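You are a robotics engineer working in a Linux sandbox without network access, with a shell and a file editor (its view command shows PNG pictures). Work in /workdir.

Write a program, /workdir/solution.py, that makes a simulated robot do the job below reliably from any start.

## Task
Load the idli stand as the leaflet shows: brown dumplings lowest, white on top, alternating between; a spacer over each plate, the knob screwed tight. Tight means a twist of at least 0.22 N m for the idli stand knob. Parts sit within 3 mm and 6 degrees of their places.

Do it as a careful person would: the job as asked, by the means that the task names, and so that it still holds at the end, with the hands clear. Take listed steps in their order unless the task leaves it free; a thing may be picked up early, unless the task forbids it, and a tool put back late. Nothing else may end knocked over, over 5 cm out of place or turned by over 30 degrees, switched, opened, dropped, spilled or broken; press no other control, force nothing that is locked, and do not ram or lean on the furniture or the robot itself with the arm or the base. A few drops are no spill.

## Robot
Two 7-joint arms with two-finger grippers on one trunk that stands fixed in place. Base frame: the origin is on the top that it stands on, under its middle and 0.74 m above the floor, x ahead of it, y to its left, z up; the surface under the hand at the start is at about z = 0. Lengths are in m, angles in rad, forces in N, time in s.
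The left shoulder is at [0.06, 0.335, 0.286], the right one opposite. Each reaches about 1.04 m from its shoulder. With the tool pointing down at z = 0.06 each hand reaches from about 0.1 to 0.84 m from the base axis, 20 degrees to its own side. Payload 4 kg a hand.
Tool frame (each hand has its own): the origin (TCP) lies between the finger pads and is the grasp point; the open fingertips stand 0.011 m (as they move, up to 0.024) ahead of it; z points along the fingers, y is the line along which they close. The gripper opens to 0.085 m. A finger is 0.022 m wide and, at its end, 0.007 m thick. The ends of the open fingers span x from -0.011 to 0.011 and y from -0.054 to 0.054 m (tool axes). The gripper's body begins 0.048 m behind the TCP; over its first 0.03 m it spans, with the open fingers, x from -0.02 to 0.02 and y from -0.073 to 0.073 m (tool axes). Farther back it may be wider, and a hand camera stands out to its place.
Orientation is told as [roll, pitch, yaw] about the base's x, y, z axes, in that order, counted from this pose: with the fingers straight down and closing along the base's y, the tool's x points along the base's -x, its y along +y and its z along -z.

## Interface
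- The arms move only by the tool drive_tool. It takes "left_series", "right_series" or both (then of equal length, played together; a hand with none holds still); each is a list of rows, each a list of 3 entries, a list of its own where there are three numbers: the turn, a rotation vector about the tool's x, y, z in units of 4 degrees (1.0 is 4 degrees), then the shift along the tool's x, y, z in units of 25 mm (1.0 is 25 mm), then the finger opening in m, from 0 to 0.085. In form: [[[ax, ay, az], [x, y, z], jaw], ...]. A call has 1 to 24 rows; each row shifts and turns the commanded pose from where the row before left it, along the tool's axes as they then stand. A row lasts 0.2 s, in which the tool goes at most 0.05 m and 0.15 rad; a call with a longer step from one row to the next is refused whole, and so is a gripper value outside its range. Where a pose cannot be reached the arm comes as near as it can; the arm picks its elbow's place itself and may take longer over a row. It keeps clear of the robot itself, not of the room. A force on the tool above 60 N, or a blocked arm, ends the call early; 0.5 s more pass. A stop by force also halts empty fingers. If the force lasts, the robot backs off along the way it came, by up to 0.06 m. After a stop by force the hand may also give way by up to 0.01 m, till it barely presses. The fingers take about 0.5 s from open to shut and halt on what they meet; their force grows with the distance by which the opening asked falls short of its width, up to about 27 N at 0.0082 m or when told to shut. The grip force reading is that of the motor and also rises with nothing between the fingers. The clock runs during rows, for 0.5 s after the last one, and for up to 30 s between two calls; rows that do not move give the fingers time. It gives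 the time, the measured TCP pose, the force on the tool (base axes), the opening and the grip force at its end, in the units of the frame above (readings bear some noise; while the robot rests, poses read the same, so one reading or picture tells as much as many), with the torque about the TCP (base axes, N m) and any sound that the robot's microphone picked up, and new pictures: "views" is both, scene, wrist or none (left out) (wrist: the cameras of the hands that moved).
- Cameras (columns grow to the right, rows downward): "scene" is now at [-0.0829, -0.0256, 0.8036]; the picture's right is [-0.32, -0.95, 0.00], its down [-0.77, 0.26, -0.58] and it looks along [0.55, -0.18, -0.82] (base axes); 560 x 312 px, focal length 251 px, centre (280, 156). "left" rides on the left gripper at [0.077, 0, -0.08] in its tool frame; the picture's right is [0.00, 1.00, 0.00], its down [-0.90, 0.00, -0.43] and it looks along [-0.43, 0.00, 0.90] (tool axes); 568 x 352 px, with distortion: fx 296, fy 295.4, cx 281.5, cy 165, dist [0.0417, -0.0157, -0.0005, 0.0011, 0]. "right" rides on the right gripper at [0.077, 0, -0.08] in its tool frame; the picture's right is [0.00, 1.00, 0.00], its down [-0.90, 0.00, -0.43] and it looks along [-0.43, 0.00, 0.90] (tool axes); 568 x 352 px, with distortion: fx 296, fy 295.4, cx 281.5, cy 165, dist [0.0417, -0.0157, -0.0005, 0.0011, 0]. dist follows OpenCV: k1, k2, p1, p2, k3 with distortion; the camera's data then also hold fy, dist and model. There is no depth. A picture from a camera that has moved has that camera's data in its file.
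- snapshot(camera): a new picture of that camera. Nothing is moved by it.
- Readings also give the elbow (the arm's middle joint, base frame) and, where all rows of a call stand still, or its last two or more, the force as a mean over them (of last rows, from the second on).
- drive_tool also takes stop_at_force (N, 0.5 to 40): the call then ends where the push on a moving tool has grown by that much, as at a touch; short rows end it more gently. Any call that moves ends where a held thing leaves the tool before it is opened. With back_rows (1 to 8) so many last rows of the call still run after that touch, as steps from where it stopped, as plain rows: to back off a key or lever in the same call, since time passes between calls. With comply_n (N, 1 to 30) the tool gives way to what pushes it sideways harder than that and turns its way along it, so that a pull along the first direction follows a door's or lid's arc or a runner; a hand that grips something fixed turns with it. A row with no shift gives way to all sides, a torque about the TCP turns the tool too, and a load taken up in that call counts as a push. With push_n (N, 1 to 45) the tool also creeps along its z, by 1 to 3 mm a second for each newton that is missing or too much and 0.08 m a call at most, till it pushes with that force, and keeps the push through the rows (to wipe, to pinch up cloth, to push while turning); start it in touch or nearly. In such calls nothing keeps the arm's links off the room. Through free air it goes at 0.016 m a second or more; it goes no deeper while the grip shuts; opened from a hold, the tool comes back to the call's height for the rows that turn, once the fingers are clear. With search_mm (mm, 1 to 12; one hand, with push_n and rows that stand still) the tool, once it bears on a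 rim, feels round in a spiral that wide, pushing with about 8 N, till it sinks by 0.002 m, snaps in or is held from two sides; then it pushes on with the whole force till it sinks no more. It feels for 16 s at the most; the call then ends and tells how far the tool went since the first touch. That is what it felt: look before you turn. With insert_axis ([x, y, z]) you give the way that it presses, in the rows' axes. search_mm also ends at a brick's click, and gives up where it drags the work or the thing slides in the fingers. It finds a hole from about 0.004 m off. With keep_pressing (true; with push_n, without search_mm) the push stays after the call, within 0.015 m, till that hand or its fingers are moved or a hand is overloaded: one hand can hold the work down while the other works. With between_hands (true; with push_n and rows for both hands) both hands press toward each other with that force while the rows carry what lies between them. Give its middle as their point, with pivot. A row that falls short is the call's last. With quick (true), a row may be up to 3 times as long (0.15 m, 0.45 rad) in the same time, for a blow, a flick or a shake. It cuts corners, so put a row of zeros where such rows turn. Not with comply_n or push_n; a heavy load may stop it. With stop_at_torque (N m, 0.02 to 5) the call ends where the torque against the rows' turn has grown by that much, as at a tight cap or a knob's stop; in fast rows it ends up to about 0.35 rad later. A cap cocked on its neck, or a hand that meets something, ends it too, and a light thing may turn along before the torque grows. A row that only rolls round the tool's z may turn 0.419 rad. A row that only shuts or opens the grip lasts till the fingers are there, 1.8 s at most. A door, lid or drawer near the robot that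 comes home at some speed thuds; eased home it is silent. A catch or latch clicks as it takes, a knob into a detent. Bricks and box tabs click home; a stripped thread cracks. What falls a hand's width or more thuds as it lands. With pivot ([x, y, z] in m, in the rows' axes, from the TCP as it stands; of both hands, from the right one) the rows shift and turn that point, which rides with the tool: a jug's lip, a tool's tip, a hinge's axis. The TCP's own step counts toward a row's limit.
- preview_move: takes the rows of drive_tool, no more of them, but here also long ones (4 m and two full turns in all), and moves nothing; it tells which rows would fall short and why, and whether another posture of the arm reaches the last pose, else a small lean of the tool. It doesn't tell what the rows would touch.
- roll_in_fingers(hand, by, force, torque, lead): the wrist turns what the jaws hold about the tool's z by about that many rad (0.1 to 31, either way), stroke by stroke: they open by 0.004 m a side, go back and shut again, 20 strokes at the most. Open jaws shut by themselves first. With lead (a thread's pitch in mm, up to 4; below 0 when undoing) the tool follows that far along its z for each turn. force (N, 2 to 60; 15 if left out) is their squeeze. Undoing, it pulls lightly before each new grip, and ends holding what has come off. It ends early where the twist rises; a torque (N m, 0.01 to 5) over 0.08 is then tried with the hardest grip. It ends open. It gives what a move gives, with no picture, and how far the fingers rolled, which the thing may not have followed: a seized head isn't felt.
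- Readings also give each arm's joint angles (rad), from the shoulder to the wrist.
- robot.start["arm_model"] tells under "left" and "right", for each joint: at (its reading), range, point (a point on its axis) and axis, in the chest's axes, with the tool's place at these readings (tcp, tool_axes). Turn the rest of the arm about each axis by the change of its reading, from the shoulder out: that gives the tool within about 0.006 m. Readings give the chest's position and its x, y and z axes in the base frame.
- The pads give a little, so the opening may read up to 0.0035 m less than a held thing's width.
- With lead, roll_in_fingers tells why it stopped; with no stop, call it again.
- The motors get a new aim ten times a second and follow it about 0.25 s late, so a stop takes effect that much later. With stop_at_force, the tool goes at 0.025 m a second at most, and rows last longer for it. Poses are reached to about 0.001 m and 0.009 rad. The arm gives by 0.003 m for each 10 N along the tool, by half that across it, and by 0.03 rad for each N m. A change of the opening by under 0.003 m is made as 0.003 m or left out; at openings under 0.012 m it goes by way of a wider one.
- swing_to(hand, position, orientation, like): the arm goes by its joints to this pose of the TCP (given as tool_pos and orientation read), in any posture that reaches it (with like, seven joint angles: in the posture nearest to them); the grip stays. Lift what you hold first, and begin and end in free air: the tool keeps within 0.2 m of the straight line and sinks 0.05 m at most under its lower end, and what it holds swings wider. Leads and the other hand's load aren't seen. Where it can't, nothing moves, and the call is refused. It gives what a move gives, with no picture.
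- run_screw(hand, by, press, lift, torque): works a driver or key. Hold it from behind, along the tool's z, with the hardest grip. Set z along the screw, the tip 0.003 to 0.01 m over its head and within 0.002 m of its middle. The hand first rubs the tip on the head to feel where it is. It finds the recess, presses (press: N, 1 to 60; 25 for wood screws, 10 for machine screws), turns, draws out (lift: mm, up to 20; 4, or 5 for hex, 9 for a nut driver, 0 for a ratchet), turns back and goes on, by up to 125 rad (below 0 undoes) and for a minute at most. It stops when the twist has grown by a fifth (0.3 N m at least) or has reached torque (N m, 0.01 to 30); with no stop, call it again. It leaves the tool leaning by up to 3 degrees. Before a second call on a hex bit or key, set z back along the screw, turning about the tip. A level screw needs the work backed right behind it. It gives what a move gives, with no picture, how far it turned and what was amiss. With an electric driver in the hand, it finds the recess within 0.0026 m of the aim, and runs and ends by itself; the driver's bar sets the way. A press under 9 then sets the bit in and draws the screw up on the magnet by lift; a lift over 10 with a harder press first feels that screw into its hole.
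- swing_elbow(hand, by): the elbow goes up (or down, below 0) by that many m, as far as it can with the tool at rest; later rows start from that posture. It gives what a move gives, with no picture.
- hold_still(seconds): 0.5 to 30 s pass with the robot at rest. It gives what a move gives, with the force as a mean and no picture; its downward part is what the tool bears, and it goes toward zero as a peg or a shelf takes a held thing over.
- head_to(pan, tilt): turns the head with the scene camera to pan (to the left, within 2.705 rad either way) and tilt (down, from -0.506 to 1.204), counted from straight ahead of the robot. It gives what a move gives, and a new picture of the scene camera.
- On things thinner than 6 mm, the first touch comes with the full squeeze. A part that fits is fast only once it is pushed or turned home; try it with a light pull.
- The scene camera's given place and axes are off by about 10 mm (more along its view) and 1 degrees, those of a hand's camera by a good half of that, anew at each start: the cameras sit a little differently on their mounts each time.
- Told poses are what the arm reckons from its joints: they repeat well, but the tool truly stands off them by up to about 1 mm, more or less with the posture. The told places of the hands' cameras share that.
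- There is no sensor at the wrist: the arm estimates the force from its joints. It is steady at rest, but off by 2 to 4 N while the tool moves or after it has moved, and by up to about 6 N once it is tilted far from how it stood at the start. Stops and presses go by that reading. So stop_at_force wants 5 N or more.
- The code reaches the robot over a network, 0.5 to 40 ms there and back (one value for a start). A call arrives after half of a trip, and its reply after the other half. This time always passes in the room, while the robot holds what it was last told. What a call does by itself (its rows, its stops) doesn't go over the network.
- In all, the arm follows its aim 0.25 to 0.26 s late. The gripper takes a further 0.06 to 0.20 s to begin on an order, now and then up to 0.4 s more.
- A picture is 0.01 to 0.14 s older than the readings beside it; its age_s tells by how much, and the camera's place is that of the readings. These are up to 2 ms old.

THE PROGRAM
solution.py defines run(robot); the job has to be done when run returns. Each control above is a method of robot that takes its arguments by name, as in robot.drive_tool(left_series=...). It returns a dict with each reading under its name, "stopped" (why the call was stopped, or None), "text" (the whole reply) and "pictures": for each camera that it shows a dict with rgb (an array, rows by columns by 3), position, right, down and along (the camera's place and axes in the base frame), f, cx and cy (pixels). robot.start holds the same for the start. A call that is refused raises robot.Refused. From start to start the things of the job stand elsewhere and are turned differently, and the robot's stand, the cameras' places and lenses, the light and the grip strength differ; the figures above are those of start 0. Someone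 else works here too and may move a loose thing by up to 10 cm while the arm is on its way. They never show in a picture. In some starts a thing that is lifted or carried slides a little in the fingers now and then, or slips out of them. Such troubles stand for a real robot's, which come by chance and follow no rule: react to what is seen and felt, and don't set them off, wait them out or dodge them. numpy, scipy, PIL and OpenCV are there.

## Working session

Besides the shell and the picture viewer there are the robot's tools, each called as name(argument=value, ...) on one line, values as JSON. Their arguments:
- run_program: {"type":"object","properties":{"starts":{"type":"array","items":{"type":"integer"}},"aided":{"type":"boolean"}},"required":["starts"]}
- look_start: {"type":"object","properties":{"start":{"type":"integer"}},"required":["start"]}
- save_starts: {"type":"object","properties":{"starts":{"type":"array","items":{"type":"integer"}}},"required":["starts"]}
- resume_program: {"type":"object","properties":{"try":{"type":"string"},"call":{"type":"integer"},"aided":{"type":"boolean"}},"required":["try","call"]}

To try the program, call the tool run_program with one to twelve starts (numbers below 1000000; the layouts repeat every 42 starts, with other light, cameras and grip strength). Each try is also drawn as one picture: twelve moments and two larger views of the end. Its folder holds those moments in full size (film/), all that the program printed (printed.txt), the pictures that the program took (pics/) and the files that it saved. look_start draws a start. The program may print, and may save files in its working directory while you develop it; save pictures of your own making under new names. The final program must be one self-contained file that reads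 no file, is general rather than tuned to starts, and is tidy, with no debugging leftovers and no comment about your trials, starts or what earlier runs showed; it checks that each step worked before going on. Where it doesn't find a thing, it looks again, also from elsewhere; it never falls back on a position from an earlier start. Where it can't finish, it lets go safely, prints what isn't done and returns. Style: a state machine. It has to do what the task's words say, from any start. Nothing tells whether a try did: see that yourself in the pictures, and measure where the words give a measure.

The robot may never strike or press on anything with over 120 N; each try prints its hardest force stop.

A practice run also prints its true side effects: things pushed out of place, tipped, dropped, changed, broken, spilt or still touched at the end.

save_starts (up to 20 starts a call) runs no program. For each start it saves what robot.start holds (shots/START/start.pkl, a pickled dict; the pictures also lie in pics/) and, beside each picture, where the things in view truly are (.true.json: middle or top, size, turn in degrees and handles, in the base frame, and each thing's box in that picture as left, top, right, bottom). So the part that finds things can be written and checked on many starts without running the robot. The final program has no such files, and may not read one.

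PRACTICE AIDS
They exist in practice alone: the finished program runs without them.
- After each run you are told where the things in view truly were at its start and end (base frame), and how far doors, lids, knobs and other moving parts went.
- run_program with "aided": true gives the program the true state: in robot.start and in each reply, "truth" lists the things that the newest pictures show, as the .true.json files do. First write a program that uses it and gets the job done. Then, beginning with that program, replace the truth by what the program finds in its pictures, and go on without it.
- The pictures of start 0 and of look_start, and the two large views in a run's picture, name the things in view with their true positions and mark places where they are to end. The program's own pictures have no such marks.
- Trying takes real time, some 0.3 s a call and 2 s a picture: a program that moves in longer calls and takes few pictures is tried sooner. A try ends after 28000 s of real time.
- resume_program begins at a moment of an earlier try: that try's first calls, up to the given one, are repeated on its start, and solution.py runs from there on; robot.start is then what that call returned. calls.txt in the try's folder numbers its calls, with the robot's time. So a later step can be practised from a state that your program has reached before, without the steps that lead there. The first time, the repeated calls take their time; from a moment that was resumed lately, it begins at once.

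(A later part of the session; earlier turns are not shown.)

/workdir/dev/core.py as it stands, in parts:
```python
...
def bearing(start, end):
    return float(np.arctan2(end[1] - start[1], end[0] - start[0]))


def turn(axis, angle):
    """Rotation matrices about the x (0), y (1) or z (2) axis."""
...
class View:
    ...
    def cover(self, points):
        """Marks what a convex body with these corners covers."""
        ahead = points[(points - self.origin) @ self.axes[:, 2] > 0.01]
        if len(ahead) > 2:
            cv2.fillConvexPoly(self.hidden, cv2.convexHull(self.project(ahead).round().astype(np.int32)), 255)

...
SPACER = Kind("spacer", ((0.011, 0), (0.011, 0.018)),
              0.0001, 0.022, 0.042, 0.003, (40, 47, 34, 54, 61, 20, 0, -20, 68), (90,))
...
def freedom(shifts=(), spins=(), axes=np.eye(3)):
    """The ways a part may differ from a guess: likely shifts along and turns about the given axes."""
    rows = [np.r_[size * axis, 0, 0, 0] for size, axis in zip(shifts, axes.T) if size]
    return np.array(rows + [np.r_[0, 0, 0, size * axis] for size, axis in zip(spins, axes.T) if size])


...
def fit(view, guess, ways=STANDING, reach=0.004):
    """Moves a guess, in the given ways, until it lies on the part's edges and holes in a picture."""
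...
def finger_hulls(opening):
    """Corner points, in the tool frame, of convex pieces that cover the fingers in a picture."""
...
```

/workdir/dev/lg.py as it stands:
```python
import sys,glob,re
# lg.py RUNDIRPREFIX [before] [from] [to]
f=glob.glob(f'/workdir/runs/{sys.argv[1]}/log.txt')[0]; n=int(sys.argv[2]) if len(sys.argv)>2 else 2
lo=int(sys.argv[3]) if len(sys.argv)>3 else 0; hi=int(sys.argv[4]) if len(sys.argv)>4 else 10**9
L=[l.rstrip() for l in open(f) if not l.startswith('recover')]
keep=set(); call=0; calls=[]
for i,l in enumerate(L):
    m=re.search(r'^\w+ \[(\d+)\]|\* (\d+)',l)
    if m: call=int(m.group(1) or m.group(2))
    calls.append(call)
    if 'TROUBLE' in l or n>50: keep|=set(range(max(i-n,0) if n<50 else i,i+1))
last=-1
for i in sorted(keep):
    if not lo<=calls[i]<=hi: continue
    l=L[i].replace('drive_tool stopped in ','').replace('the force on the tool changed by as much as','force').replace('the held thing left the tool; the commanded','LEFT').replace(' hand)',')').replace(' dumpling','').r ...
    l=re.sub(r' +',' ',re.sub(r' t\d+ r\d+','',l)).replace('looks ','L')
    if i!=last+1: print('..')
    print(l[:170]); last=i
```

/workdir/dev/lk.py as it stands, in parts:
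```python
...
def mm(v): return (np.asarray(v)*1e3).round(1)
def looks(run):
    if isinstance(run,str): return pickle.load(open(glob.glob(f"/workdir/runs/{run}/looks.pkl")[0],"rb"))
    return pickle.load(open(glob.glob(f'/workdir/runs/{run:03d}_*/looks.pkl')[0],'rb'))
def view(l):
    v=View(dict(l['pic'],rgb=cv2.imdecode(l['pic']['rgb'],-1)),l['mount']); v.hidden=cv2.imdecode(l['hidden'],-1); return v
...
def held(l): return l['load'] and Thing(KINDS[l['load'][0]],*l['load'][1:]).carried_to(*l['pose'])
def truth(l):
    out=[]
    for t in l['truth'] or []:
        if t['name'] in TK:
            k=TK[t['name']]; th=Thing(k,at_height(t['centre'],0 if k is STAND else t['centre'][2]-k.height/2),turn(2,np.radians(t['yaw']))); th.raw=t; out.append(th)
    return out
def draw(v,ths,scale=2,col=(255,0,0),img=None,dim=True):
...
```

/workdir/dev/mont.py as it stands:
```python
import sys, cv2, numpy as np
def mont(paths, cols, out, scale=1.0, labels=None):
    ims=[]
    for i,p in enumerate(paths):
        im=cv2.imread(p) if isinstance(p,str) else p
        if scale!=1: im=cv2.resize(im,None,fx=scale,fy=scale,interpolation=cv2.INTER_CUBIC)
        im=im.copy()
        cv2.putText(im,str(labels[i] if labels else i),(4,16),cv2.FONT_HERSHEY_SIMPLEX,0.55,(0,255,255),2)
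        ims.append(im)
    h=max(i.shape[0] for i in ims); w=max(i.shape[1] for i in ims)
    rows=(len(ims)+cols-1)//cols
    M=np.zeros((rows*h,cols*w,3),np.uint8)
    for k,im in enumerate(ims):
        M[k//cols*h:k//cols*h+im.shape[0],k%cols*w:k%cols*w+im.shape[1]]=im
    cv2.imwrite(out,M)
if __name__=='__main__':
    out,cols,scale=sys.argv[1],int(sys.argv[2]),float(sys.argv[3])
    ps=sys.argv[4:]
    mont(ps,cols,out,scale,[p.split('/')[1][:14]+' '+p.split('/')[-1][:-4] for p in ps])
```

```bash
cd /workdir/dev; python3 lg.py 043_start53 99 | cut -c1-200 | grep -n -E "mount|spacer|TROUBLE|load .*w 0.021" | head -50; python3 lg.py 043_start53 99 | cut -c1-200 | awk '/#[0-9]+ spacer/{c++} c==1' | head -40
```

```text
4: mount [0.24, -0.1, 0.13] [ -0.6 2.8 -13.2] scatter 0.79 [12, 12, 12, 12, 12, 12, 12]
20:thread [81] L20-19 plate/spacer [ 314.6 -250.9 226.4]
22:choose [94] L21-20 #1 spacer left lean 34/34 cost 2.1 from [ 186.7 -246.6 0. ] to [ 308.8 -259. 48. ] -> PICK
28:thread [107] L23-22 plate/spacer [ 311.7 -255.8 217.9]
47: mount [-0.62, -0.35, 0.33] [2. 2. 8.8] scatter 0.91 [12, 12, 12, 12, 12, 12, 12]
67: load 53 True before [-0.5 0.6 -0.7] yaw0.6 after [ 0.3 0.8 -0.8] yaw0.4 w 0.0213 27.6
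74:thread [250] L54-53 plate/spacer [ 309.6 -249.8 227.7]
76:choose [278] L55-54 #7 spacer left lean 47/47 cost 2.6 from [ 147.4 -265.3 0. ] to [ 309.4 -257.3 92. ] -> PICK
79: load 56 True before [-1. -0.7 0.2] after [-1. -2.6 -8.7] w 0.0216 27.6
105:thread [291] L57-56 TROUBLE the spacer does not find the rod []
106: load 57 True before [-0.8 -2.9 -9. ] tilt0/1 after [-0.6 -2.9 -9.1] tilt0/1 w 0.0213 28.1
107: load 58 True before [-0.3 -2.3 -9.3] tilt0/1 after [-0.3 -2.2 -9.5] tilt0/1 w 0.0213 28.3
133:thread [452] L59-58 TROUBLE the spacer does not find the rod []
134: load 59 True before [-0.3 -2.7 -9.9] tilt0/1 after [-0.5 -2.9 -9.7] tilt0/1 w 0.0213 28.1
135: load 60 True before [-0.5 -2.3 -9.3] tilt0/1 after [-0.1 -2.6 -9.2] tilt0/1 w 0.0213 27.9
161:thread [606] L61-60 TROUBLE the spacer does not find the rod []
162: load 61 True before [-0.9 -3.6 -9.3] tilt0/2 after [-1.1 -3.1 -9.3] tilt0/2 w 0.0213 27.3
164:choose [761] L63-62 #7 spacer left lean 47/47 cost 2.6 from [ 145.2 -266.7 0. ] to [145.2 -91.7 0. ] -> INSPECT
165:inspect [761] L63-65 spacer [146.3 -91.2 9. ] [-0.7 -0.2 0. ] 
166:choose [770] L66-65 #7 spacer left lean 40/40 cost 2.1 from [ 152.4 -398.5 0. ] to [ 309.4 -257.3 92. ] -> PICK
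169: load 67 True before [-0.7 0.3 -0.1] after [-1.3 -0.1 -1.1] w 0.0216 27.5
172:thread [783] L68-67 plate/spacer [ 314.3 -255.4 216.8]
207: load 88 True before [-0.7 0.2 -0.5] yaw2.0 after [ 0.4 1.1 -0.8] yaw0.3 tilt1/0 w 0.0216 28.3
211:thread [908] L89-88 plate/spacer [ 308.2 -251.7 228. ]
213:choose [918] L90-89 #13 spacer right lean 40/40 cost 2.4 from [148.3 -88.8 0. ] to [ 309.6 -258. 136. ] -> PICK
216: load 91 True before [ 0.5 -0. 0.1] after [ 0.6 0.6 -0.8] w 0.0216 28.2
221:thread [933] L92-91 plate/spacer [ 314.5 -265. 234.3]
266: * 1108 row 7 (left): the torque grew by the amount asked; the comm [ 309.6 -259.4 188.1] F [-0.6, -0.1, 1.5] Tz -0.14 w 0.0356 27.8
268: * 1113 row 7 (left): the torque grew by the amount asked; the comm [ 308.5 -259.9 187.8] F [-0.9, 0.6, 1.3] Tz 0.13 w 0.0356 27.4
choose [94] L21-20 #1 spacer left lean 34/34 cost 2.1 from [ 186.7 -246.6 0. ] to [ 308.8 -259. 48. ] -> PICK
 part err [-0.5 0.5 0. ] 
 hold 0.0221 27.8
 load 22 True before [-0.2 -0.8 -0.1] after [-0.2 -0.7 -1. ] w 0.0221 27.5
carry [104] L22-22 top err [-0.2 -0.8 -0. ] yaw0.1 
 * 111 row 16 (left): force [ 311.4 -255.8 76.6] F [-1.3, 0.4, 3.3] Tz 0.14 w 0.0221 27.9
thread [107] L23-22 plate/spacer [ 311.7 -255.8 217.9]
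check [114] L23-23 goal-truth [-1.4 0.5 0. ] top [-0.4 -0.5 -0. ] yaw0.1 
choose [115] L24-23 #2 brown left lean 30/30 cost 4.9 from [ 316.1 -428.1 4. ] to [ 308.5 -212.5 24. ] -> PICK
 part err [-0.8 -0.2 -0.5] 
 hold 0.0335 1.2
 load 25 True before [-0.4 0.3 0.2] after [-0.3 0.1 0.2] w 0.0335 1.6
carry [127] L25-25 top err [-0.3 -0.4 -0. ] yaw0.1 
 seen off [-0.1 -0.3] 0.3 sup 1.00 shown 1.00 pleats 0.50
check [136] L27-27 goal-truth [-0.6 0.3 -0.5] top [-0.5 0.3 -0. ] yaw0.1 INWELL 0.0
choose [137] L28-27 #3 brown left lean 30/30 cost 4.9 from [ 317.2 -428.2 4. ] to [ 308.5 -212.5 24. ] -> SEARCH
search [137] L28-29 lacking [0, 0, 0, 0, 0]
choose [142] L30-29 #3 brown left lean 30/30 cost 4.7 from [ 451. -414.3 4. ] to [ 262.4 -259.3 24. ] -> PICK
 part err [-0.1 0.1 -0.5] 
 hold 0.0343 0.6
 load 31 True before [-1.5 0.1 0.5] after [-0.6 0.5 0.7] w 0.0343 0.7
carry [155] L31-31 top err [ 0.3 0.4 -0. ] yaw0.1 
 seen off [-1.5 -1.1] 1.9 sup 1.00 shown 1.00 pleats 0.64
check [165] L33-33 goal-truth [ 1.4 0.9 -0.5] top [ 0.4 -0.1 -0. ] yaw0.1 INWELL 1.4
choose [166] L34-33 #4 brown right lean 20/20 cost 3.6 from [ 392.3 -488.2 4. ] to [ 309.4 -305.1 24. ] -> CALIBRATE
 mount [-0.62, -0.35, 0.33] [2. 2. 8.8] scatter 0.91 [12, 12, 12, 12, 12, 12, 12]
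calibrate [166] L34-41
choose [187] L42-41 #4 brown right lean 20/20 cost 3.8 from [ 394.5 -488. 4. ] to [ 309.4 -305.1 24. ] -> PICK
 part err [ 0.7 -0.3 -0.5] 
 hold 0.0328 1.6
 load 43 True before [0.4 0.3 0.2] after [1. 0.3 1.1] w 0.0328 1.2
carry [199] L43-43 top err [ 1.8 0.9 -0. ] yaw0.2 
 seen off [2. 0.2] 2.1 sup 1.00 shown 1.00 pleats 0.45
check [209] L45-45 goal-truth [-1. -0.4 -0.5] top [ 1.8 0.6 -0. ] yaw0.2 INWELL 3.2
choose [210] L46-45 #5 brown right lean 10/10 cost 3.2 from [ 399.7 -556.8 4. ] to [ 356.8 -258.2 24. ] -> PICK
 part err [-0.1 -1. -0.5] 
 hold 0.0341 1.5
 load 47 True before [-0.3 0.3 -0.8] after [-0.1 0.2 0.2] w 0.0341 1.0
carry [222] L47-47 top err [ 1.8 0.6 -0. ] yaw0.3 
 seen off [ 1.3 -1.8] 2.2 sup 1.00 shown 1.00 pleats 0.31
```

```bash
cd /workdir/dev; for s in 44 45 54 42 48; do echo == $s; python3 lg.py 043_start$s 99 | cut -c1-200 | awk '/#18 knob/{c=1} c==1' | head -24; done
```

```text
== 44
choose [506] L85-84 #18 knob left lean 40/40 cost 2.3 from [116. 212.7 0. ] to [135.9 145.7 0. ] -> PICK
 part err n/a
 hold 0.0356 36.6
 load 86 True before n/a after n/a w 0.0356 36.8
carry [514] L86-86 top err [-0.3 0.6 -0. ] yaw-0.2 
 * 518 row 10 (left): force [139.9 141.2 33. ] F [3.1, 2.2, -1.8] Tz 0.39 w 0.0356 36.7
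choose [522] L88-87 #18 knob right lean 0/0 cost 1.4 from [135.8 145.4 0. ] to [355.7 128.6 154. ] -> CALIBRATE
 mount [-0.0, 0.44, -0.22] [-1.6 1.8 3.6] scatter 0.64 [12, 12, 12, 11, 12, 12, 12]
calibrate [522] L88-95
choose [547] L96-95 #18 knob right lean 0/0 cost 1.3 from [135.8 145.4 0. ] to [355.7 128.6 154. ] -> PICK
 part err n/a
 hold 0.0356 36.9
 load 97 True before n/a after n/a w 0.0356 37.0
carry [558] L97-97 top err [ 2.6 -0.1 -0. ] yaw-0.0 
 * 566 row 5 (right): force [358.3 129.4 192.4] F [1.9, 0.5, 0.3] Tz -0.05 w 0.0356 36.9
screw [561] L98-97 TROUBLE the knob did not catch the thread []
 * 571 row 2 (right): force [358.3 125.9 192.3] F [1.4, -4.5, -4.8] Tz -0.08 w 0.0356 36.9
check [575] L98-98
 hold 0.0356 36.7
 hold 0.0356 36.3
 hold 0.0356 36.4
 hold 0.0356 36.5
 hold 0.0356 37.1
 hold 0.0356 36.5
== 45
choose [612] L107-106 #18 knob left lean -20/-20 cost 1.6 from [ 89.8 -54.6 0. ] to [155.4 19.8 0. ] -> PICK
 part err n/a
 hold 0.0356 31.6
 load 108 True before n/a after n/a w 0.0356 31.4
carry [622] L108-108 top err [-0. -0.9 -0. ] yaw-0.1 
 * 628 row 10 (left): force [155.9 17.9 33.4] F [-0.2, 0.5, -0.5] Tz 0.13 w 0.0356 31.7
choose [632] L110-109 #18 knob right lean 0/0 cost 2.2 from [155.3 19.4 0. ] to [271. 194.1 154. ] -> PICK
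 part err n/a
 hold 0.0356 31.6
 load 111 True before n/a after n/a w 0.0352 31.3
carry [642] L111-111 top err [ 1. -0.7 -0. ] yaw-0.2 
 * 651 row 5 (right): force [272.3 194. 194. ] F [0.5, 0.2, -0.8] Tz 0.1 w 0.0352 31.7
screw [646] L112-111 TROUBLE the knob did not catch the thread []
 load 112 True before n/a after n/a w 0.0352 31.2
 load 113 True before n/a after n/a w 0.0352 30.9
carry [657] L113-113 top err [ 1.7 -0.4 -0. ] yaw-0.2 
 * 666 row 4 (right): force [272.5 196.4 194.5] F [0.3, 1.6, -0.3] Tz 0.01 w 0.0352 31.4
screw [661] L114-113
 hold 0.0356 31.8
 hold 0.0356 31.7
 hold 0.0352 32.0
 hold 0.0356 31.8
 hold 0.0356 31.5
 hold 0.0356 31.6
== 54
choose [635] L130-129 #18 knob right lean 55/55 cost 3.2 from [ 126.1 -395.5 -0. ] to [ 171.2 -106. 0. ] -> PICK
 part err n/a
 hold 0.036 27.9
 load 131 True before n/a after n/a w 0.036 27.6
carry [646] L131-131 top err [ 0.2 0.4 -0. ] yaw-0.5 
 * 655 row 10 (right): force [ 183.3 -105.5 30.1] F [-4.5, 2.1, 0.4] Tz 0.02 w 0.036 28.0
choose [659] L133-132 #18 knob left lean 0/0 cost 1.6 from [ 170.6 -105.3 0. ] to [ 316.2 -266.6 154. ] -> CALIBRATE
 mount [0.01, 0.34, -0.11] [-4.3 4.9 -9.2] scatter 0.38 [12, 12, 12, 12, 10, 12, 11]
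calibrate [659] L133-140
choose [684] L141-140 #18 knob left lean 0/0 cost 1.6 from [ 170.6 -105.3 0. ] to [ 316.2 -266.6 154. ] -> PICK
 part err n/a
 hold 0.0356 27.1
 load 142 True before n/a after n/a w 0.0352 27.1
carry [693] L142-142 top err [ 0.1 1.1 -0. ] yaw0.0 
 * 702 row 5 (left): force w [ 315.5 -266.9 193.1] F [-3.2, -0.2, 4.2] Tz 0.14 w 0.0352 27.8
screw [697] L143-142 TROUBLE the knob did not catch the thread []
 load 143 True before n/a after n/a w 0.0352 27.5
 load 144 True before n/a after n/a w 0.0352 27.9
carry [708] L144-144 top err [ 0.1 0.6 -0. ] yaw0.0 
 * 716 row 5 (left): force w [ 315.9 -268.9 192.2] F [-1.7, 1.0, 4.8] Tz 0.01 w 0.0352 27.9
screw [711] L145-144
 hold 0.0356 27.9
 hold 0.0356 27.9
 hold 0.0356 27.8
== 42
choose [552] L112-111 #18 knob right lean 0/0 cost 0.8 from [ 467.2 -205.5 0. ] to [562. -4. 154.] -> PICK
 part err n/a
 hold 0.0356 43.4
 load 113 True before n/a after n/a w 0.0356 43.7
carry [562] L113-113 top err [ 0.1 -0.8 -0. ] yaw-0.1 
 * 567 row 5 (right): force [564.5 -1.9 191.6] F [3.1, 2.1, -1.0] Tz 0.1 w 0.0356 44.3
screw [565] L114-113
 hold 0.0356 44.3
 hold 0.0356 43.7
 hold 0.0356 43.5
 hold 0.0356 43.4
 hold 0.0356 43.6
 hold 0.036 43.4
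 hold 0.0356 43.6
 * 620 row 9 (right): the torque grew by the amount asked; the com [563. -1.7 188.4] F [0.7, -0.7, -1.2] Tz -0.09 w 0.0356 43.9
 hold 0.036 42.6
 * 625 row 7 (right): the torque grew by the amount asked; the com [563.2 -3. 189. ] F [0.3, -0.8, -0.1] Tz -0.13 w 0.036 42.5
tighten [570] L114-113
check [628] L114-114 goal-truth n/a top [-0.6 -1.2 -0. ] yaw-0.2 
choose [629] L115-114 #19 knob right lean 0/0 cost 0.8 from [ 467.8 -203.3 0. ] to [562. -4. 154.] -> FINISH
finish [629] L115-114
== 48
choose [510] L102-101 #18 knob right lean 0/0 cost 2.8 from [97.5 98.9 0. ] to [311.8 170.7 154. ] -> PICK
 part err n/a
 hold 0.0356 25.4
 load 103 True before n/a after n/a w 0.0356 25.5
carry [519] L103-103 top err [ 0.7 0.7 -0. ] yaw-0.1 
 * 528 row 4 (right): force [312.1 169.8 192.2] F [-0.3, -0.6, -0.1] Tz 0.28 w 0.0356 26.2
screw [523] L104-103
 hold 0.0356 25.6
 hold 0.0356 25.9
 hold 0.0356 25.5
 hold 0.0356 26.1
 hold 0.0351 26.4
 hold 0.0356 25.7
 hold 0.0351 26.3
 * 575 row 13 (right): the torque grew by the amount asked; the co [311.1 173.8 180.3] F [-0.2, -1.9, -0.6] Tz -0.15 w 0.0356 25.7
 hold 0.0356 24.9
 * 580 row 7 (right): the torque grew by the amount asked; the com [311.5 171.2 186.1] F [0.0, -1.2, 0.5] Tz 0.12 w 0.0356 25.9
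tighten [531] L104-103
check [583] L104-104 goal-truth n/a top [ 0.7 1. -0. ] yaw0.2 
choose [584] L105-104 #19 knob right lean 0/0 cost 2.8 from [100.5 100.2 0. ] to [311.8 170.7 154. ] -> FINISH
finish [584] L105-104
```

```bash
cd /workdir/dev; cat ../src/f_when_seen.py
```

```text
# ---------------------------------------------------------------- finding parts in pictures

def freedom(shifts=(), spins=(), axes=np.eye(3)):
    """The ways a part may differ from a guess: likely shifts along and turns about the given axes."""
    rows = [np.r_[size * axis, 0, 0, 0] for size, axis in zip(shifts, axes.T) if size]
    return np.array(rows + [np.r_[0, 0, 0, size * axis] for size, axis in zip(spins, axes.T) if size])


STANDING = freedom((0.02, 0.02), (0, 0, 0.2))
STACKED = freedom((0.02, 0.02, 0.002), (0.02, 0.02, 0.2))


@dataclass
class Sighting:
    """A part as fitted to one picture."""
    thing: Thing
    shown: float            # the share of its outline that the picture shows
    support: float          # the share of that which lies on an edge
    holes: dict             # of a plate: the pixels of the steam holes that were found
    inside: dict            # its colour
    outside: dict           # the colour round it
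    leeway: float           # by how much its height may be off

    def contrast(self, name):
        return self.inside[name] - self.outside[name]


def outline(view, thing, count=48):
    """Points of a part (in its own frame) on its outline in a picture, and the outward normals there."""
    points, normals = thing.skin(), ring(1, 0, count)[:, :2]
    return points[(view.project(thing.place(points)) @ normals.T).argmax(0)], normals


def nearest_edges(view, pixels, normals, reach, shade=None):
    """The likeliest colour edge along each normal: how far out it lies, and how strong it is.

    With `shade`, an image of the view, the edges are those at which it falls off outward.
    """
    steps = np.arange(-np.ceil(reach) - 1, np.ceil(reach) + 1.1, 0.5)
    lines = pixels[:, None] + normals[:, None] * steps[:, None]
    aside = normals[:, None, ::-1] * (1, -1)
    values = sum(view.sample(view.colour if shade is None else shade, lines + side * aside) for side in (-1, 0, 1)) / 3
    slope = -np.gradient(values, 0.5, axis=1)
    if shade is None:
        slope = np.linalg.norm(slope, axis=-1) / (values[..., 0].mean(1)[:, None] + 15)
    before, here, after = slope[:, :-2], slope[:, 1:-1], slope[:, 2:]
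    peaks = np.where((here >= before) & (here > after) & view.shows(lines)[:, 1:-1], here, 0)
    best = np.arange(len(pixels)), (peaks * np.exp(-(steps[1:-1] / reach) ** 2)).argmax(1)
    bend = np.minimum(before[best] + after[best] - 2 * here[best], -1e-6)
    return steps[1:-1][best[1]] + np.clip(0.25 * (before[best] - after[best]) / bend, -0.3, 0.3), peaks[best]


def steam_holes(view, plate, slack, scales=(1.0,)):
    """Looks for the pattern of holes on a plate's face; returns the plate that fits and the holes' pixels."""
    step = 0.0005
    face = level_grid((0, 0), step * np.ceil((0.072 * max(scales) + slack) / step), step, PLATE_FACE)
    pixels = view.project(plate.place(face))
    picture = view.sample(view.colour, pixels)
    blur = [cv2.GaussianBlur(picture, (0, 0), size / step) for size in (0.0009, 0.0022)]
    spot = (blur[0] - blur[1]) / (blur[1][..., :1] + 15)
    strength = np.hypot(np.minimum(spot[..., 0], 0), np.linalg.norm(spot[..., 1:], axis=-1))
    strength *= ndimage.minimum_filter(view.shows(pixels), 11)
    peaks = (strength == ndimage.maximum_filter(strength, 7)) & (strength > 0.018)
    if peaks.sum() < 3:
        return plate, {}
    distance, nearest = ndimage.distance_transform_edt(~peaks, step, return_indices=True)
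    matches = np.minimum(strength[tuple(nearest)], 0.08) * np.exp(-(distance / 0.0014) ** 2)
    shifts = level_grid((0, 0), slack, 0.001).reshape(-1, 3)
    turns = np.arange(-45, 45) * DEG
    patterns = np.multiply.outer(scales, STEAM_HOLES @ np.swapaxes(turn(2, turns), 1, 2))

    def cells(points):
        return np.round(points[..., 1::-1] / step).astype(int) @ (len(face), 1)

    places = cells(patterns)[:, :, None] + cells(shifts)[:, None] + matches.size // 2
    best = np.unravel_index(matches.ravel()[places].sum(-1).argmax(), places.shape[:3])
    found = {}
    for index in np.flatnonzero(distance.ravel()[places[best]] < 0.0016):
        row, column = nearest.reshape(2, -1)[:, places[best][index]]
        patch = np.s_[max(row - 4, 0):row + 5, max(column - 4, 0):column + 5]
        weights = np.maximum(strength[patch] - 0.5 * strength[row, column], 0)[..., None]
        found[index] = (pixels[patch] * weights).sum((0, 1)) / weights.sum()
    middle = view.origin + (plate.place(shifts[best[2]] + PLATE_FACE * UP) - view.origin) / scales[best[0]]
    return Thing(PLATE, middle - PLATE_FACE * plate.axes[:, 2], plate.axes @ turn(2, turns[best[1]])), found


def fit(view, guess, ways=STANDING, reach=0.004):
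    """Moves a guess, in the given ways, until it lies on the part's edges and holes in a picture."""
    scale = view.scale_at(guess.middle)
    noise = np.hypot(0.5, guess.kind.rough * scale)
    shade = None
    if guess.kind in DUMPLINGS and ways is STANDING and guess.bottom > COLLAR_TOP:   # not the well's rim
        shade = view.light if guess.kind is WHITE else view.redness + 0.02 * view.colour[..., 1]
    if guess.kind in (PLATE, STAND) and not view.trusted:       # the camera may be off along its view
        ways, reach = np.vstack([ways, np.r_[0.012 * view.axes[:, 2], 0, 0, 0]]), max(reach, 0.008)
    amounts, thing, holes = np.zeros(len(ways) + 1), guess, {}
    rounds = [max(reach * scale, 3), max(reach * scale / 2, 3 * noise), 3 * noise]
    for number, span in enumerate(rounds):
        if guess.kind is PLATE and number:
            turned, holes = steam_holes(view, thing, 0.003 if number == 1 else 0.001)
            guess, thing = (Thing(PLATE, part.at, part.axes @ thing.axes.T @ turned.axes) for part in (guess, thing))
        points, normals = outline(view, thing)
        pixels = view.project(thing.place(points))
        shown = view.shows(pixels - 2 * normals) & view.shows(pixels + 2 * normals)
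        if shown.sum() < 8:
            return None
        offsets, strength = nearest_edges(view, pixels, normals, span, shade)
        edges = (pixels * normals).sum(1) + offsets
        weights = shown * np.minimum(strength / 0.06, 1) / noise * (0.4 if len(holes) > 4 else 1)
        marks, targets = STEAM_HOLES[list(holes)], np.reshape(list(holes.values()), (-1, 2))

        def misses(amounts):
            part = guess.moved(amounts[:-1] @ ways)
            seen = view.project(part.place(np.vstack([points, marks])))
            off_edge = (seen[:len(points)] * normals).sum(1) + amounts[-1] * noise / 2 - edges
            return np.r_[weights * off_edge, (seen[len(points):] - targets).ravel() / 0.4, amounts]

        amounts = least_squares(misses, amounts, loss="cauchy", f_scale=span / noise / 2, xtol=1e-3, ftol=1e-3).x
        thing = guess.moved(amounts[:-1] @ ways)
        left = np.abs(misses(amounts)[:len(points)]) / np.maximum(weights, 1e-6)
        support = ((left < max(span / 1.5, 2 * noise)) & (strength > 0.025))[shown].mean()
        if support < 0.4:
            return None
    middle = view.project(thing.middle)
    inner = np.vstack([middle + share * (pixels[shown] - middle) for share in (0.55, 0.75)])
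    outer = (pixels + normals * (2.5 + 0.0015 * scale))[shown]
    inside, outside = ({name: float(np.median(view.sample(getattr(view, name), band)))
                        for name in ("light", "warmth", "redness", "yellowness")} for band in (inner, outer))
    return Sighting(thing, shown.mean(), support, holes, inside, outside, 0.005 if view.trusted else 0.025)


def prominence(view, kind):
    """A picture in which this kind of part is bright against the table and the tray."""
    if kind is SPACER:
        return view.yellowness * (view.redness > -0.05)
    if kind is KNOB:
        return -0.5 * view.light - view.warmth
    if kind is WHITE:
        return view.light - 0.5 * view.warmth
    if kind is BROWN:
        return 2 * (np.minimum(view.redness, 0.15) - view.yellowness)
    return 0.3 * view.light - view.warmth


def disc_contrast(values, counts, step, radius, least=(0.4, 0.4)):
    """On a grid, by how much a disc's values pass those round it; nan where too few cells count."""
    radii = np.linalg.norm(level_grid((0, 0), step * np.ceil((1.2 * radius + 0.0075) / step), step), axis=-1)
    counts, means = counts.astype(np.float32), []
    for area, enough in zip((radii < radius, (radii > radius + step) & (radii < radii[0].min() + step / 2)), least):
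        total, share = (cv2.filter2D(image, -1, area / area.sum(), borderType=cv2.BORDER_CONSTANT)
                        for image in (values * counts, counts))
        means.append(total / np.where(share > enough, share, np.nan))
    return means[0] - means[1]


def roundness(colours, step, radius):
    """On a grid, how well the edges round each cell run along a circle."""
    colours = cv2.GaussianBlur(colours, (0, 0), 0.8)
    down, right = np.gradient(colours, axis=(0, 1)) / (colours[..., :1] + 15)
    edges = ((right + 1j * down) ** 2).sum(-1) / ((right ** 2 + down ** 2).sum(-1) + 0.0004)
    offsets = level_grid((0, 0), step * np.ceil(1.5 * radius / step), step) @ (1, 1j, 0)
    band = np.exp(-((np.abs(offsets) - radius) / 0.002) ** 2)
    circle = band / band.sum() * np.exp(2j * np.angle(offsets))
    return sum(cv2.filter2D(part(edges).astype(np.float32), -1, part(circle)) for part in (np.real, np.imag))


def blobs(view, kind, z):
    """Pixels where a picture has a blob like this kind of part standing at height z, the likeliest first."""
    def canvas(step, spread):
        half = min(spread * (view.origin[2] - z), 0.5)
        return view.project(level_grid(view.onto([view.centre], z)[0], half, step, z + kind.waist))

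    def peaks(pixels, step, score, least):
        score = np.nan_to_num(score)
        best = (score == ndimage.maximum_filter(score, int(2 * kind.radius / step))) & (score > least)
        return [pixel for pixel in pixels[best][np.argsort(-score[best])] if coloured_like(view, kind, pixel, z)]

    step = 0.004 if kind.radius > 0.05 else 0.0025
    pixels = canvas(step, 1.4)
    contrast = disc_contrast(view.sample(prominence(view, kind), pixels), view.shows(pixels), step, kind.radius)
    found = peaks(pixels, step, contrast, 0.12)[:9]
    if kind is BROWN:       # on the table's wood it shows more by its round outline than by its colour
        step = 0.0015
        pixels = canvas(step, 1.0)
        redness, yellowness = (view.sample(image, pixels) for image in (view.redness, view.yellowness))
        brown = ndimage.binary_erosion(view.shows(pixels) & (ndimage.uniform_filter(redness) > 0.16) & (yellowness < 0.3))
        score = roundness(view.sample(view.colour, pixels), step, kind.radius) + 6 * np.minimum(
            disc_contrast(-yellowness, brown, step, kind.radius - 0.0015, (0.75, 0.3)), 0.08)
        found = peaks(pixels, step, score, 0.5)[:3] + found
    return found


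def has_colours(kind, redness, yellowness):
    if kind is SPACER:
        return redness > 0 and yellowness > 0.4
    if kind is BROWN:
        return redness > 0.16 and yellowness < 0.2
    return -0.15 < redness < 0.18 and abs(yellowness) < 0.35


def coloured_like(view, kind, pixel, z):
    """Whether the patch round a pixel has the colours of this kind of part."""
    patch = pixel + ring(0.55 * kind.radius * view.focal[0] / (view.origin[2] - z), 0, 12)[:, :2]
    return has_colours(kind, *(np.median(view.sample(image, patch)) for image in (view.redness, view.yellowness)))


def recognised(sighting):
    """Whether a fit has the outline and the colours of its kind, and stands out as that kind does."""
    if sighting is None:
        return False
    kind = sighting.thing.kind
    if kind is PLATE and len(sighting.holes) >= 6 and sighting.support > 0.5:
        return True
    lighter, warmer = sighting.contrast("light"), sighting.contrast("warmth")
    stands_out = {WHITE: lighter > 0.3, KNOB: lighter < 0.05 and lighter + warmer < -0.35,
                  PLATE: warmer < -0.12, STAND: warmer < -0.12}.get(kind, True)
    return (sighting.shown > 0.45 and sighting.support > 0.8 and stands_out
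            and has_colours(kind, sighting.inside["redness"], sighting.inside["yellowness"]))


def confirmed(sighting):
    """Whether a fit bears out a part that is known to be about there; glare may wash out its colours."""
    return recognised(sighting) or sighting is not None and sighting.shown > 0.45 and sighting.support > 0.85 and (
        abs(sighting.contrast("light")) + abs(sighting.contrast("warmth")) > 0.12)


def in_fingers(sighting):
    """Whether a fit shows the part that should be between the fingers."""
    if sighting is None or sighting.thing.kind is PLATE:
        return sighting is not None and len(sighting.holes) >= 3 and sighting.support > 0.6
    return sighting.support > 0.62 and has_colours(
        sighting.thing.kind, sighting.inside["redness"], sighting.inside["yellowness"])


def in_place(sighting, goal):
    """Whether a fit shows the part at or near its goal on the stand, where steel is all round it."""
    if sighting is None or abs(sighting.thing.at[2] - goal.at[2]) > sighting.leeway:
        return False
    if goal.kind in (PLATE, STAND):
        unmoved = gap(sighting.thing.at, goal.at) < 0.004 and sighting.shown > 0.22 and sighting.support > 0.9
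        return unmoved or recognised(sighting) and (goal.kind is STAND or len(sighting.holes) >= 3)
    return (sighting.support > 0.65 and (goal.kind is not WHITE or sighting.contrast("light") > 0.15)
            and has_colours(goal.kind, sighting.inside["redness"], sighting.inside["yellowness"]))


def spot(view, kind, floor):
    """The parts of one kind in a picture; floor(point) is the height that a part there stands on."""
    found = []
    for pixel in blobs(view, kind, floor(None)):
        z = floor(view.onto([pixel], floor(None) + kind.waist)[0])
        sighting = fit(view, Thing(kind, at_height(view.onto([pixel], z + kind.waist)[0], z)), reach=0.005)
        if recognised(sighting) and all(gap(sighting.thing.at, other.thing.at) > kind.radius for other in found):
            sighting.thing.at[2] = z
            found.append(sighting)
    return found


def blobs_near(view, part, within):
    """A part moved to each of the blobs of its kind that are near it, the nearest first."""
    pixels = blobs(view, part.kind, part.bottom)
    shifts = view.onto(pixels, part.middle[2]) - part.middle if pixels else []
    return [Thing(part.kind, part.at + shift, part.axes) for shift in sorted(shifts, key=np.linalg.norm)
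            if np.linalg.norm(shift) < within]


def find_near(view, guess, ways, accept, others=()):
    """Fits a part at its expected place; failing that, where its like shows nearby, away from the others."""
    def by_holes(plate):
        plate, holes = steam_holes(view, plate, 0.016, (1.0,) if view.trusted else np.arange(0.88, 1.13, 0.02))
        return [plate] if len(holes) >= 5 else []

    first = by_holes(guess) if guess.kind is PLATE and not view.trusted else []
    sighting = fit(view, first[0], ways, 0.003) if first else fit(view, guess, ways, 0.007)
    if accept(sighting):
        return sighting
    guesses = blobs_near(view, guess, 0.15)
    if guess.kind is PLATE:
        guesses = chain(chain.from_iterable(map(by_holes, [guess] + guesses[:3])), guesses)
    for moved in guesses:
        sighting = fit(view, moved, ways, 0.005)
        if accept(sighting) and recognised(sighting) and all(gap(moved.at, other.at) > 0.03 for other in others):
            return sighting
    return None


def evenly(corners, count):
    """Evenly spaced pixels along a closed line, and its normals there."""
    corners = np.vstack([corners, corners[:1]])
    run = np.r_[0, np.cumsum(np.linalg.norm(np.diff(corners, axis=0), axis=1))]
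    pixels = np.stack([np.interp(np.linspace(0, run[-1], count, endpoint=False), run, axis) for axis in corners.T], -1)
    along = np.roll(pixels, 1, 0) - np.roll(pixels, -1, 0)
    return pixels, along[:, ::-1] * (1, -1) / np.maximum(np.linalg.norm(along, axis=1, keepdims=True), 1e-6)


def edge_match(view, part):
    """How well a picture's edges run along the outline and base of a part, and the part shifted to fit."""
    skin = view.project(part.place(part.skin(36)))
    lines = [evenly(cv2.convexHull(skin.astype(np.float32))[:, 0], 60)]
    if (view.origin - part.at) @ part.axes[:, 2] < 0:
        lines.append(evenly(skin[:36], 24))
    pixels, normals = map(np.vstack, zip(*lines))
    shifts = level_grid((0, 0), 0.005 * view.scale_at(part.middle), 1.0)[..., :2].reshape(-1, 1, 2)
    right, down = (view.sample(slope, pixels + shifts) for slope in view.slopes)
    across = np.linalg.norm(right * normals[:, :1] + down * normals[:, 1:], axis=-1)
    along = np.linalg.norm(right * normals[:, 1:] - down * normals[:, :1], axis=-1)
    scores = ((across - along) / (across + along + 0.05) * view.shows(pixels + shifts)).mean(1)
    shifted = view.onto(view.project(part.middle) + shifts[scores.argmax()], part.middle[2])[0]
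    return scores.max(), Thing(part.kind, part.at + shifted - part.middle, part.axes)


def pleats(view, dumpling):
    """How plainly the ten pleats of an upright dumpling show round its tip, from 0 to 1."""
    heights = np.arange(0.015, 0.0291, 0.002)
    radii = np.interp(heights, *np.array(dumpling.kind.profile).T[::-1])
    rings = np.array([ring(radius, z, 60) for radius, z in zip(radii, heights)])
    shifts = level_grid((0, 0), 0.002 * view.scale_at(dumpling.middle), 1.0)[..., :2].reshape(-1, 1, 1, 2)
    pixels = view.project(dumpling.place(rings)) + shifts
    light = view.sample(view.light, pixels)
    ripple = np.clip((light - ndimage.uniform_filter1d(light, 6, axis=-1, mode="wrap")) * view.shows(pixels), -0.03, 0.03)
    power = np.abs(np.fft.rfft(ripple.mean(1), axis=-1)) ** 2
    return float((power[:, 10] / (power[:, 3:20].sum(1) + 1e-9)).max())


def attitude(views, guess, poses=None):
    """How a part lies near a guess, or None if the pictures show none. The first picture tells its place.

    `poses` are the pairs of tilt and heading to choose from; if left out, all in which it can rest.
    """
    kind = guess.kind
    poses = poses or [(0.0, 0.0)] + [(tilt * DEG, heading * DEG) for tilt in kind.rests
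                                     for heading in range(0, 360 if tilt < 180 else 1, 15)]
    scores, parts = np.zeros(len(poses)), None
    for view in views:
        places = [guess] + [blob for blob in blobs_near(view, guess, 0.02)[:1] if gap(blob.at, guess.at) > 0.002]
        matches = [max((edge_match(view, resting(kind, place.middle, guess.bottom, *pose)) for place in places),
                       key=lambda match: match[0]) for pose in poses]
        scores += [score for score, _ in matches]
        if kind in DUMPLINGS and poses[0][0] == 0:
            scores[0] += 0.2 * (pleats(view, matches[0][1]) - 0.27)
        parts = parts or [part for _, part in matches]
    return parts[scores.argmax()] if scores.max() / len(views) > (0.16 if kind is BROWN else 0.25) else None


def calibrate(views, sightings):
    """A hand camera's mount, and the scatter in pixels, from its pictures of one plate at rest.

    The holes of one picture share the arm's error, so their mean counts for less than their pattern.
    """
    ways = freedom((0.01, 0.01, 0.0005), (0, 0, 0.1))
    spread = np.array([0.01, 0.01, 0.01, 0.006, 0.006, 0.01])
    plate = sightings[0].thing

    def pixel_misses(amounts):
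        part = plate.moved(amounts[6:] @ ways)
        for view, sighting in zip(views, sightings):
            view.remount(amounts[:6] * spread)
            yield view.project(part.place(STEAM_HOLES[list(sighting.holes)])) - list(sighting.holes.values())

    def misses(amounts):
        return np.concatenate([amounts] + [np.r_[off.mean(0) / 0.6, (off - off.mean(0)).ravel() / 0.2]
                                           for off in pixel_misses(amounts)])

    amounts = least_squares(misses, np.zeros(6 + len(ways)), loss="soft_l1", f_scale=2.0).x
    return amounts[:6] * spread, np.percentile(np.abs(np.vstack(list(pixel_misses(amounts)))), 80)
```

```bash
cd /workdir/dev; cat > /tmp/v53.py <<'E'
from lk import *
ls=looks('043_start53'); ims=[]
for i in (56,57,22,67):
    l=ls[i]; v=view(l); im=draw(v,[held(l)],4,dim=False); raw=draw(v,[],4,dim=False)
    ims.append(np.hstack([raw[800:1300,900:1350],im[800:1300,900:1350]]))
cv2.imwrite('m1.png',np.vstack([np.hstack(ims[:2]),np.hstack(ims[2:])])[...,::-1])
E
./py /tmp/v53.py
```

```text
(no output)
```

View /workdir/dev/m1.png

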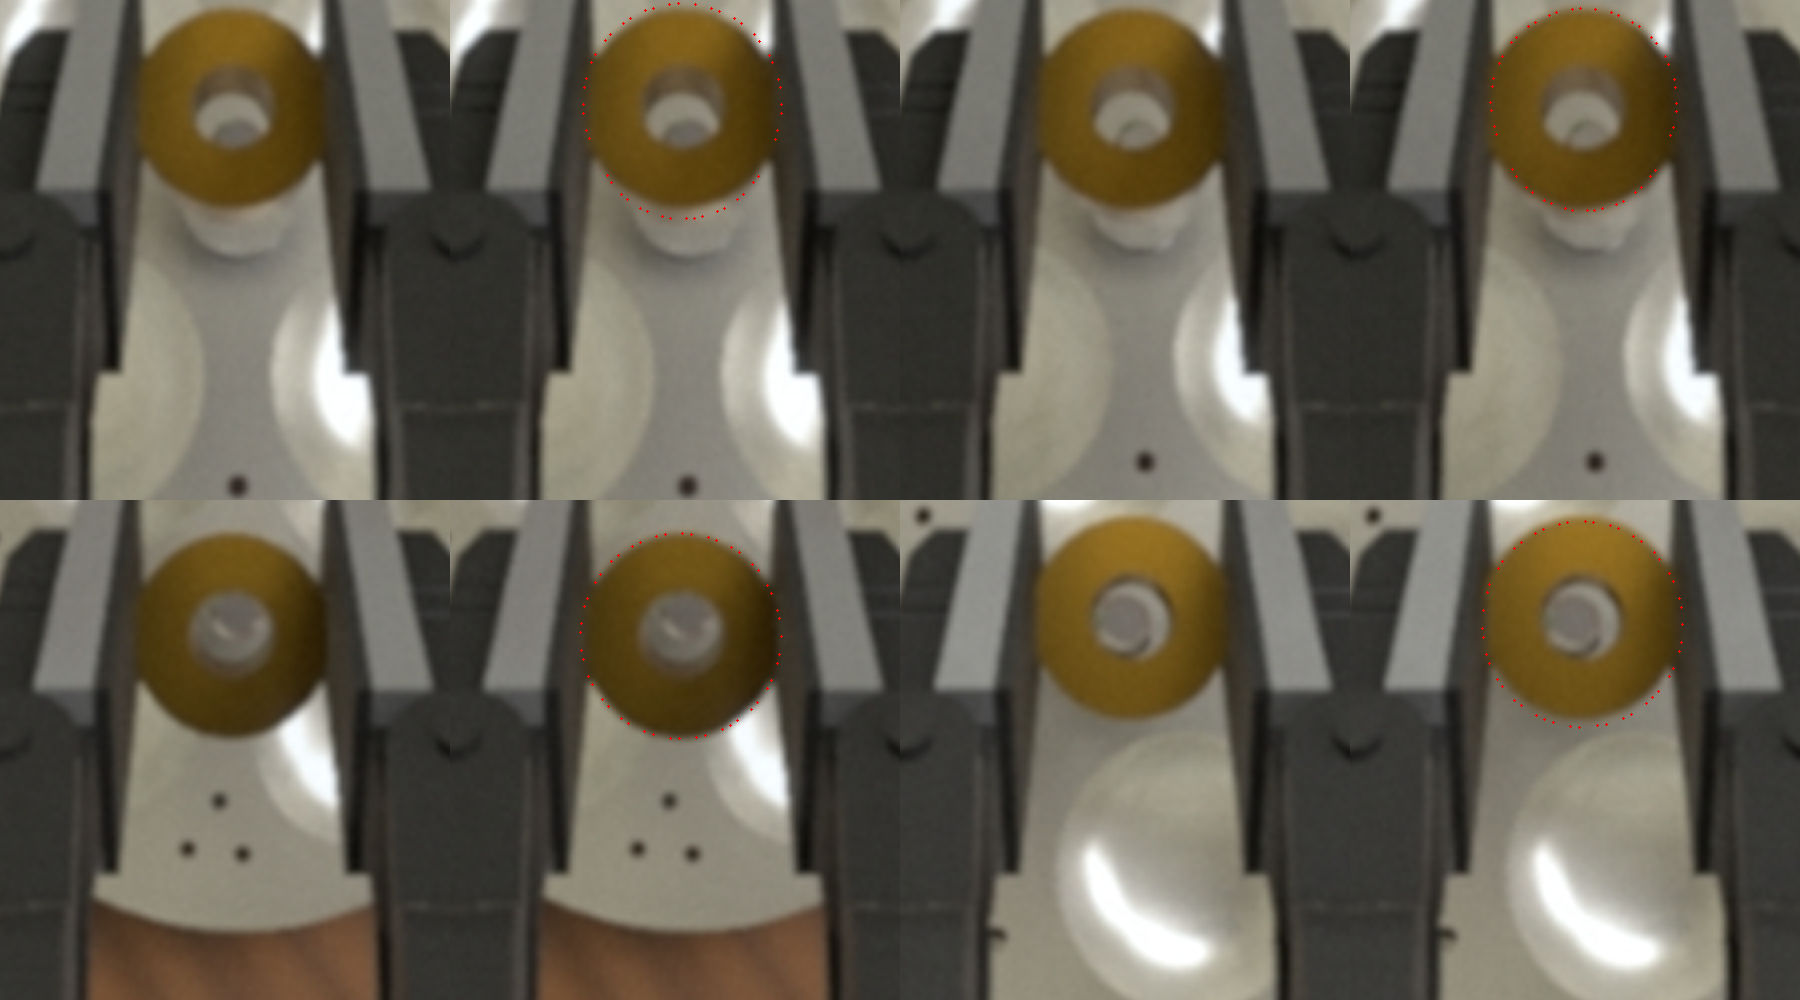

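```bash
cd /workdir/dev; cat > sp1.py <<'E'
from lk import *
import os
D=[]
for r in sorted(glob.glob('/workdir/runs/04[0-9]_*'))+sorted(glob.glob('/workdir/runs/03[5-9]_*')):
    if not os.path.exists(r+'/looks.pkl'): continue
    prev=None
    for i,l in enumerate(looks(os.path.basename(r))):
        if l['load'] and l['load'][0] in('spacer','knob') and l['state']=='carry' and l['mount'] is not None:
            D.append((os.path.basename(r),i,l))
pickle.dump(D,open('/tmp/sp1.pkl','wb')); print(len(D))
E
./py sp1.py; cat > sp2.py <<'E'
from lk import *
D=pickle.load(open('/tmp/sp1.pkl','rb'))
def cu(l):
    v=view(l); v.hidden[:]=0
    for p in finger_hulls(l['width']): v.cover(l['pose'][0]+p@l['pose'][1].T)
    return v
if __name__=='__main__':
  for r,i,l in D:
    h=held(l)
    if h.kind is not SPACER: continue
    T=[t for t in truth(l) if t.kind is SPACER and np.linalg.norm(t.at-h.at)<0.02]
    if not T: continue
    t=T[0]; v=cu(l); ax=l['pose'][1]; along=turn(2,bearing((0,0),ax[:,1])); lean=np.degrees(np.arcsin(ax[2,0]))
    out=f'{r[:3]}/{r[9:]:3} {i:3} lean {lean:3.0f} tilt {t.raw["tilt"]} prior {mm((h.at-t.at)@along)}'
    for ways in (freedom((0.0005,0.002,0.002),(),along),freedom((0.0005,0.002),(),along)):
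        s=fit(v,h,ways,0.003); out+=' | '+(f'{mm((s.thing.at-t.at)@along)} {s.support:.2f}' if s else 'None')
    print(out)
E
./py sp2.py | sort -k4 -n
```

```text
57
043/50   54 lean  34 tilt 0 prior [ 0.4 -0.6  0.1] | [ 0.9 -1.5 -1.9] 1.00 | [ 0.8 -1.3  0.1] 1.00
043/53   22 lean  34 tilt 0 prior [-0.4  0.7 -0.1] | [-0.3  0.7 -1. ] 1.00 | [-0.3  0.8 -0.1] 1.00
043/42   87 lean  39 tilt 15 prior [-0.6 -2.9 -0.6] | [-0.2 -3.1  0.7] 1.00 | [-0.2 -3.1 -0.6] 1.00
042/1    23 lean  40 tilt 0 prior [-0.6 -1.2  0.3] | [-0.2 -1.2  0.1] 1.00 | [-0.2 -1.2  0.3] 1.00
042/1    49 lean  40 tilt 0 prior [ 0.1 -1.  -0.6] | [ 0.3 -1.6 -0.6] 1.00 | [ 0.3 -1.6 -0.6] 1.00
042/1    82 lean  40 tilt 0 prior [-0.4 -1.4 -0.2] | [ 0.4 -1.2  0.2] 1.00 | [ 0.4 -1.2 -0.2] 1.00
042/10   54 lean  40 tilt 0 prior [ 0.2 -0.6 -0.6] | [ 0.3 -0.4 -0.8] 1.00 | [ 0.3 -0.4 -0.6] 1.00
042/10   87 lean  40 tilt 0 prior [-0.7 -0.8 -0.9] | [-0.6 -0.2 -1. ] 1.00 | [-0.6 -0.2 -0.9] 1.00
042/7    40 lean  40 tilt 1 prior [-0.1  0.6  0.3] | [-1.   0.2 -0.6] 1.00 | [-1.   0.2  0.3] 1.00
042/7    64 lean  40 tilt 0 prior [-0.5  0.3 -0. ] | [-1.5 -0.2 -0.7] 1.00 | [-1.6 -0.2 -0. ] 1.00
042/7    97 lean  40 tilt 0 prior [-0.4  1.  -0.3] | [-1.2  0.6 -0.9] 1.00 | [-1.1  0.6 -0.3] 1.00
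042/9    53 lean  40 tilt 1 prior [-0.3  0.1 -0. ] | [ 0.7 -0.3  0.6] 1.00 | [ 0.7 -0.3 -0. ] 1.00
042/9    61 lean  40 tilt 0 prior [-0.1  0.2 -0.5] | [ 0.6 -0.2 -0.4] 1.00 | [ 0.7 -0.2 -0.5] 1.00
042/9    85 lean  40 tilt 0 prior [ 0.4  0.1 -0.3] | [1.5 0.2 0.1] 1.00 | [ 1.6  0.2 -0.3] 1.00
042/9   117 lean  40 tilt 0 prior [ 0.1  0.6 -0. ] | [ 0.4 -0.2  0.3] 1.00 | [ 0.4 -0.2 -0. ] 1.00
043/42   20 lean  40 tilt 0 prior [-0.6 -0.4  0.2] | [-1.5 -0.7 -1.2] 1.00 | [-1.5 -0.7  0.2] 1.00
043/42   44 lean  40 tilt 0 prior [ 0.5  0.4 -0.5] | [ 1.2  0.6 -1.8] 1.00 | [ 1.2  0.6 -0.5] 1.00
043/44   19 lean  40 tilt 0 prior [ 0.6  0.9 -0.6] | [ 0.7  1.4 -0.6] 1.00 | [ 0.7  1.4 -0.6] 1.00
043/44   67 lean  40 tilt 0 prior [ 0.  -0.  -0.1] | [ 0.5 -0.3  0.1] 1.00 | [ 0.5 -0.3 -0.1] 1.00
043/45   20 lean  40 tilt 0 prior [ 0.4 -0.3  0.1] | [ 0.9  0.4 -0.4] 1.00 | [0.9 0.4 0.1] 1.00
043/45   44 lean  40 tilt 0 prior [-0.3  0.  -0.4] | [ 0.2 -0.2 -1.1] 1.00 | [ 0.2 -0.2 -0.4] 1.00
043/45   85 lean  40 tilt 0 prior [-0.9 -1.2 -0.3] | [-0.5 -0.7 -0.5] 1.00 | [-0.5 -0.7 -0.3] 1.00
043/48   52 lean  40 tilt 0 prior [-0.5  0.2 -0.2] | [ 0.   0.6 -0.3] 1.00 | [ 0.   0.6 -0.2] 1.00
043/50   19 lean  40 tilt 0 prior [0.1 0.5 0.1] | [0.2 0.6 0.1] 1.00 | [0.2 0.6 0.1] 1.00
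043/53   67 lean  40 tilt 0 prior [ 0.6  0.4 -0.1] | [ 0.6  1.2 -1.1] 1.00 | [ 0.6  1.1 -0.1] 1.00
043/53   91 lean  40 tilt 0 prior [ 0.4 -0.3  0.1] | [ 0.9  0.1 -0.8] 0.93 | [0.9 0.1 0.1] 0.93
043/54   19 lean  40 tilt 0 prior [-0.3 -0.4  0.4] | [ 0.5 -0.5  0. ] 1.00 | [ 0.5 -0.5  0.4] 1.00
043/54   72 lean  40 tilt 0 prior [-0.1  1.1  0.2] | [-0.3  1.2 -0.4] 1.00 | [-0.4  1.2  0.2] 1.00
043/54  104 lean  40 tilt 3 prior [-0.   1.4  0.4] | [-0.9  0.2 -1.2] 1.00 | [-0.9  0.3  0.4] 1.00
042/10   21 lean  47 tilt 0 prior [ 0.1 -0.5 -0.1] | [-0.2 -0.3 -0.9] 1.00 | [-0.2 -0.3 -0.1] 1.00
043/44   43 lean  47 tilt 0 prior [-0.5  0.6  0.1] | [-0.2  0.9 -0. ] 1.00 | [-0.2  0.9  0.1] 1.00
043/48   28 lean  47 tilt 0 prior [0.3 1.  0. ] | [ 0.5  1.  -0.5] 1.00 | [0.5 0.9 0. ] 1.00
043/53   56 lean  47 tilt 0 prior [1.  0.7 0.2] | [ 1.   2.6 -8.7] 0.88 | [1.  1.  0.2] 0.87
043/53   58 lean  47 tilt 1 prior [ 0.3  2.3 -9.3] | [ 0.3  2.2 -9.5] 0.85 | [ 0.3  2.1 -9.3] 0.88
043/53   60 lean  47 tilt 1 prior [ 0.5  2.3 -9.3] | [ 0.1  2.6 -9.2] 0.88 | [ 0.1  2.6 -9.3] 0.88
043/42   85 lean  54 tilt 1 prior [-0.   0.4 -0.3] | [-0.2 -1.1 -1.4] 0.97 | [-0.2 -1.4 -0.3] 0.97
043/42   88 lean  54 tilt 0 prior [-0.1 -1.  -1.7] | [-0.1 -1.  -1.7] 0.93 | [-0.1 -1.  -1.7] 0.93
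043/48   84 lean  54 tilt 0 prior [-0.1 -0.5 -0.3] | [ 0.2  0.6 -0.7] 1.00 | [ 0.2  0.5 -0.3] 1.00
```

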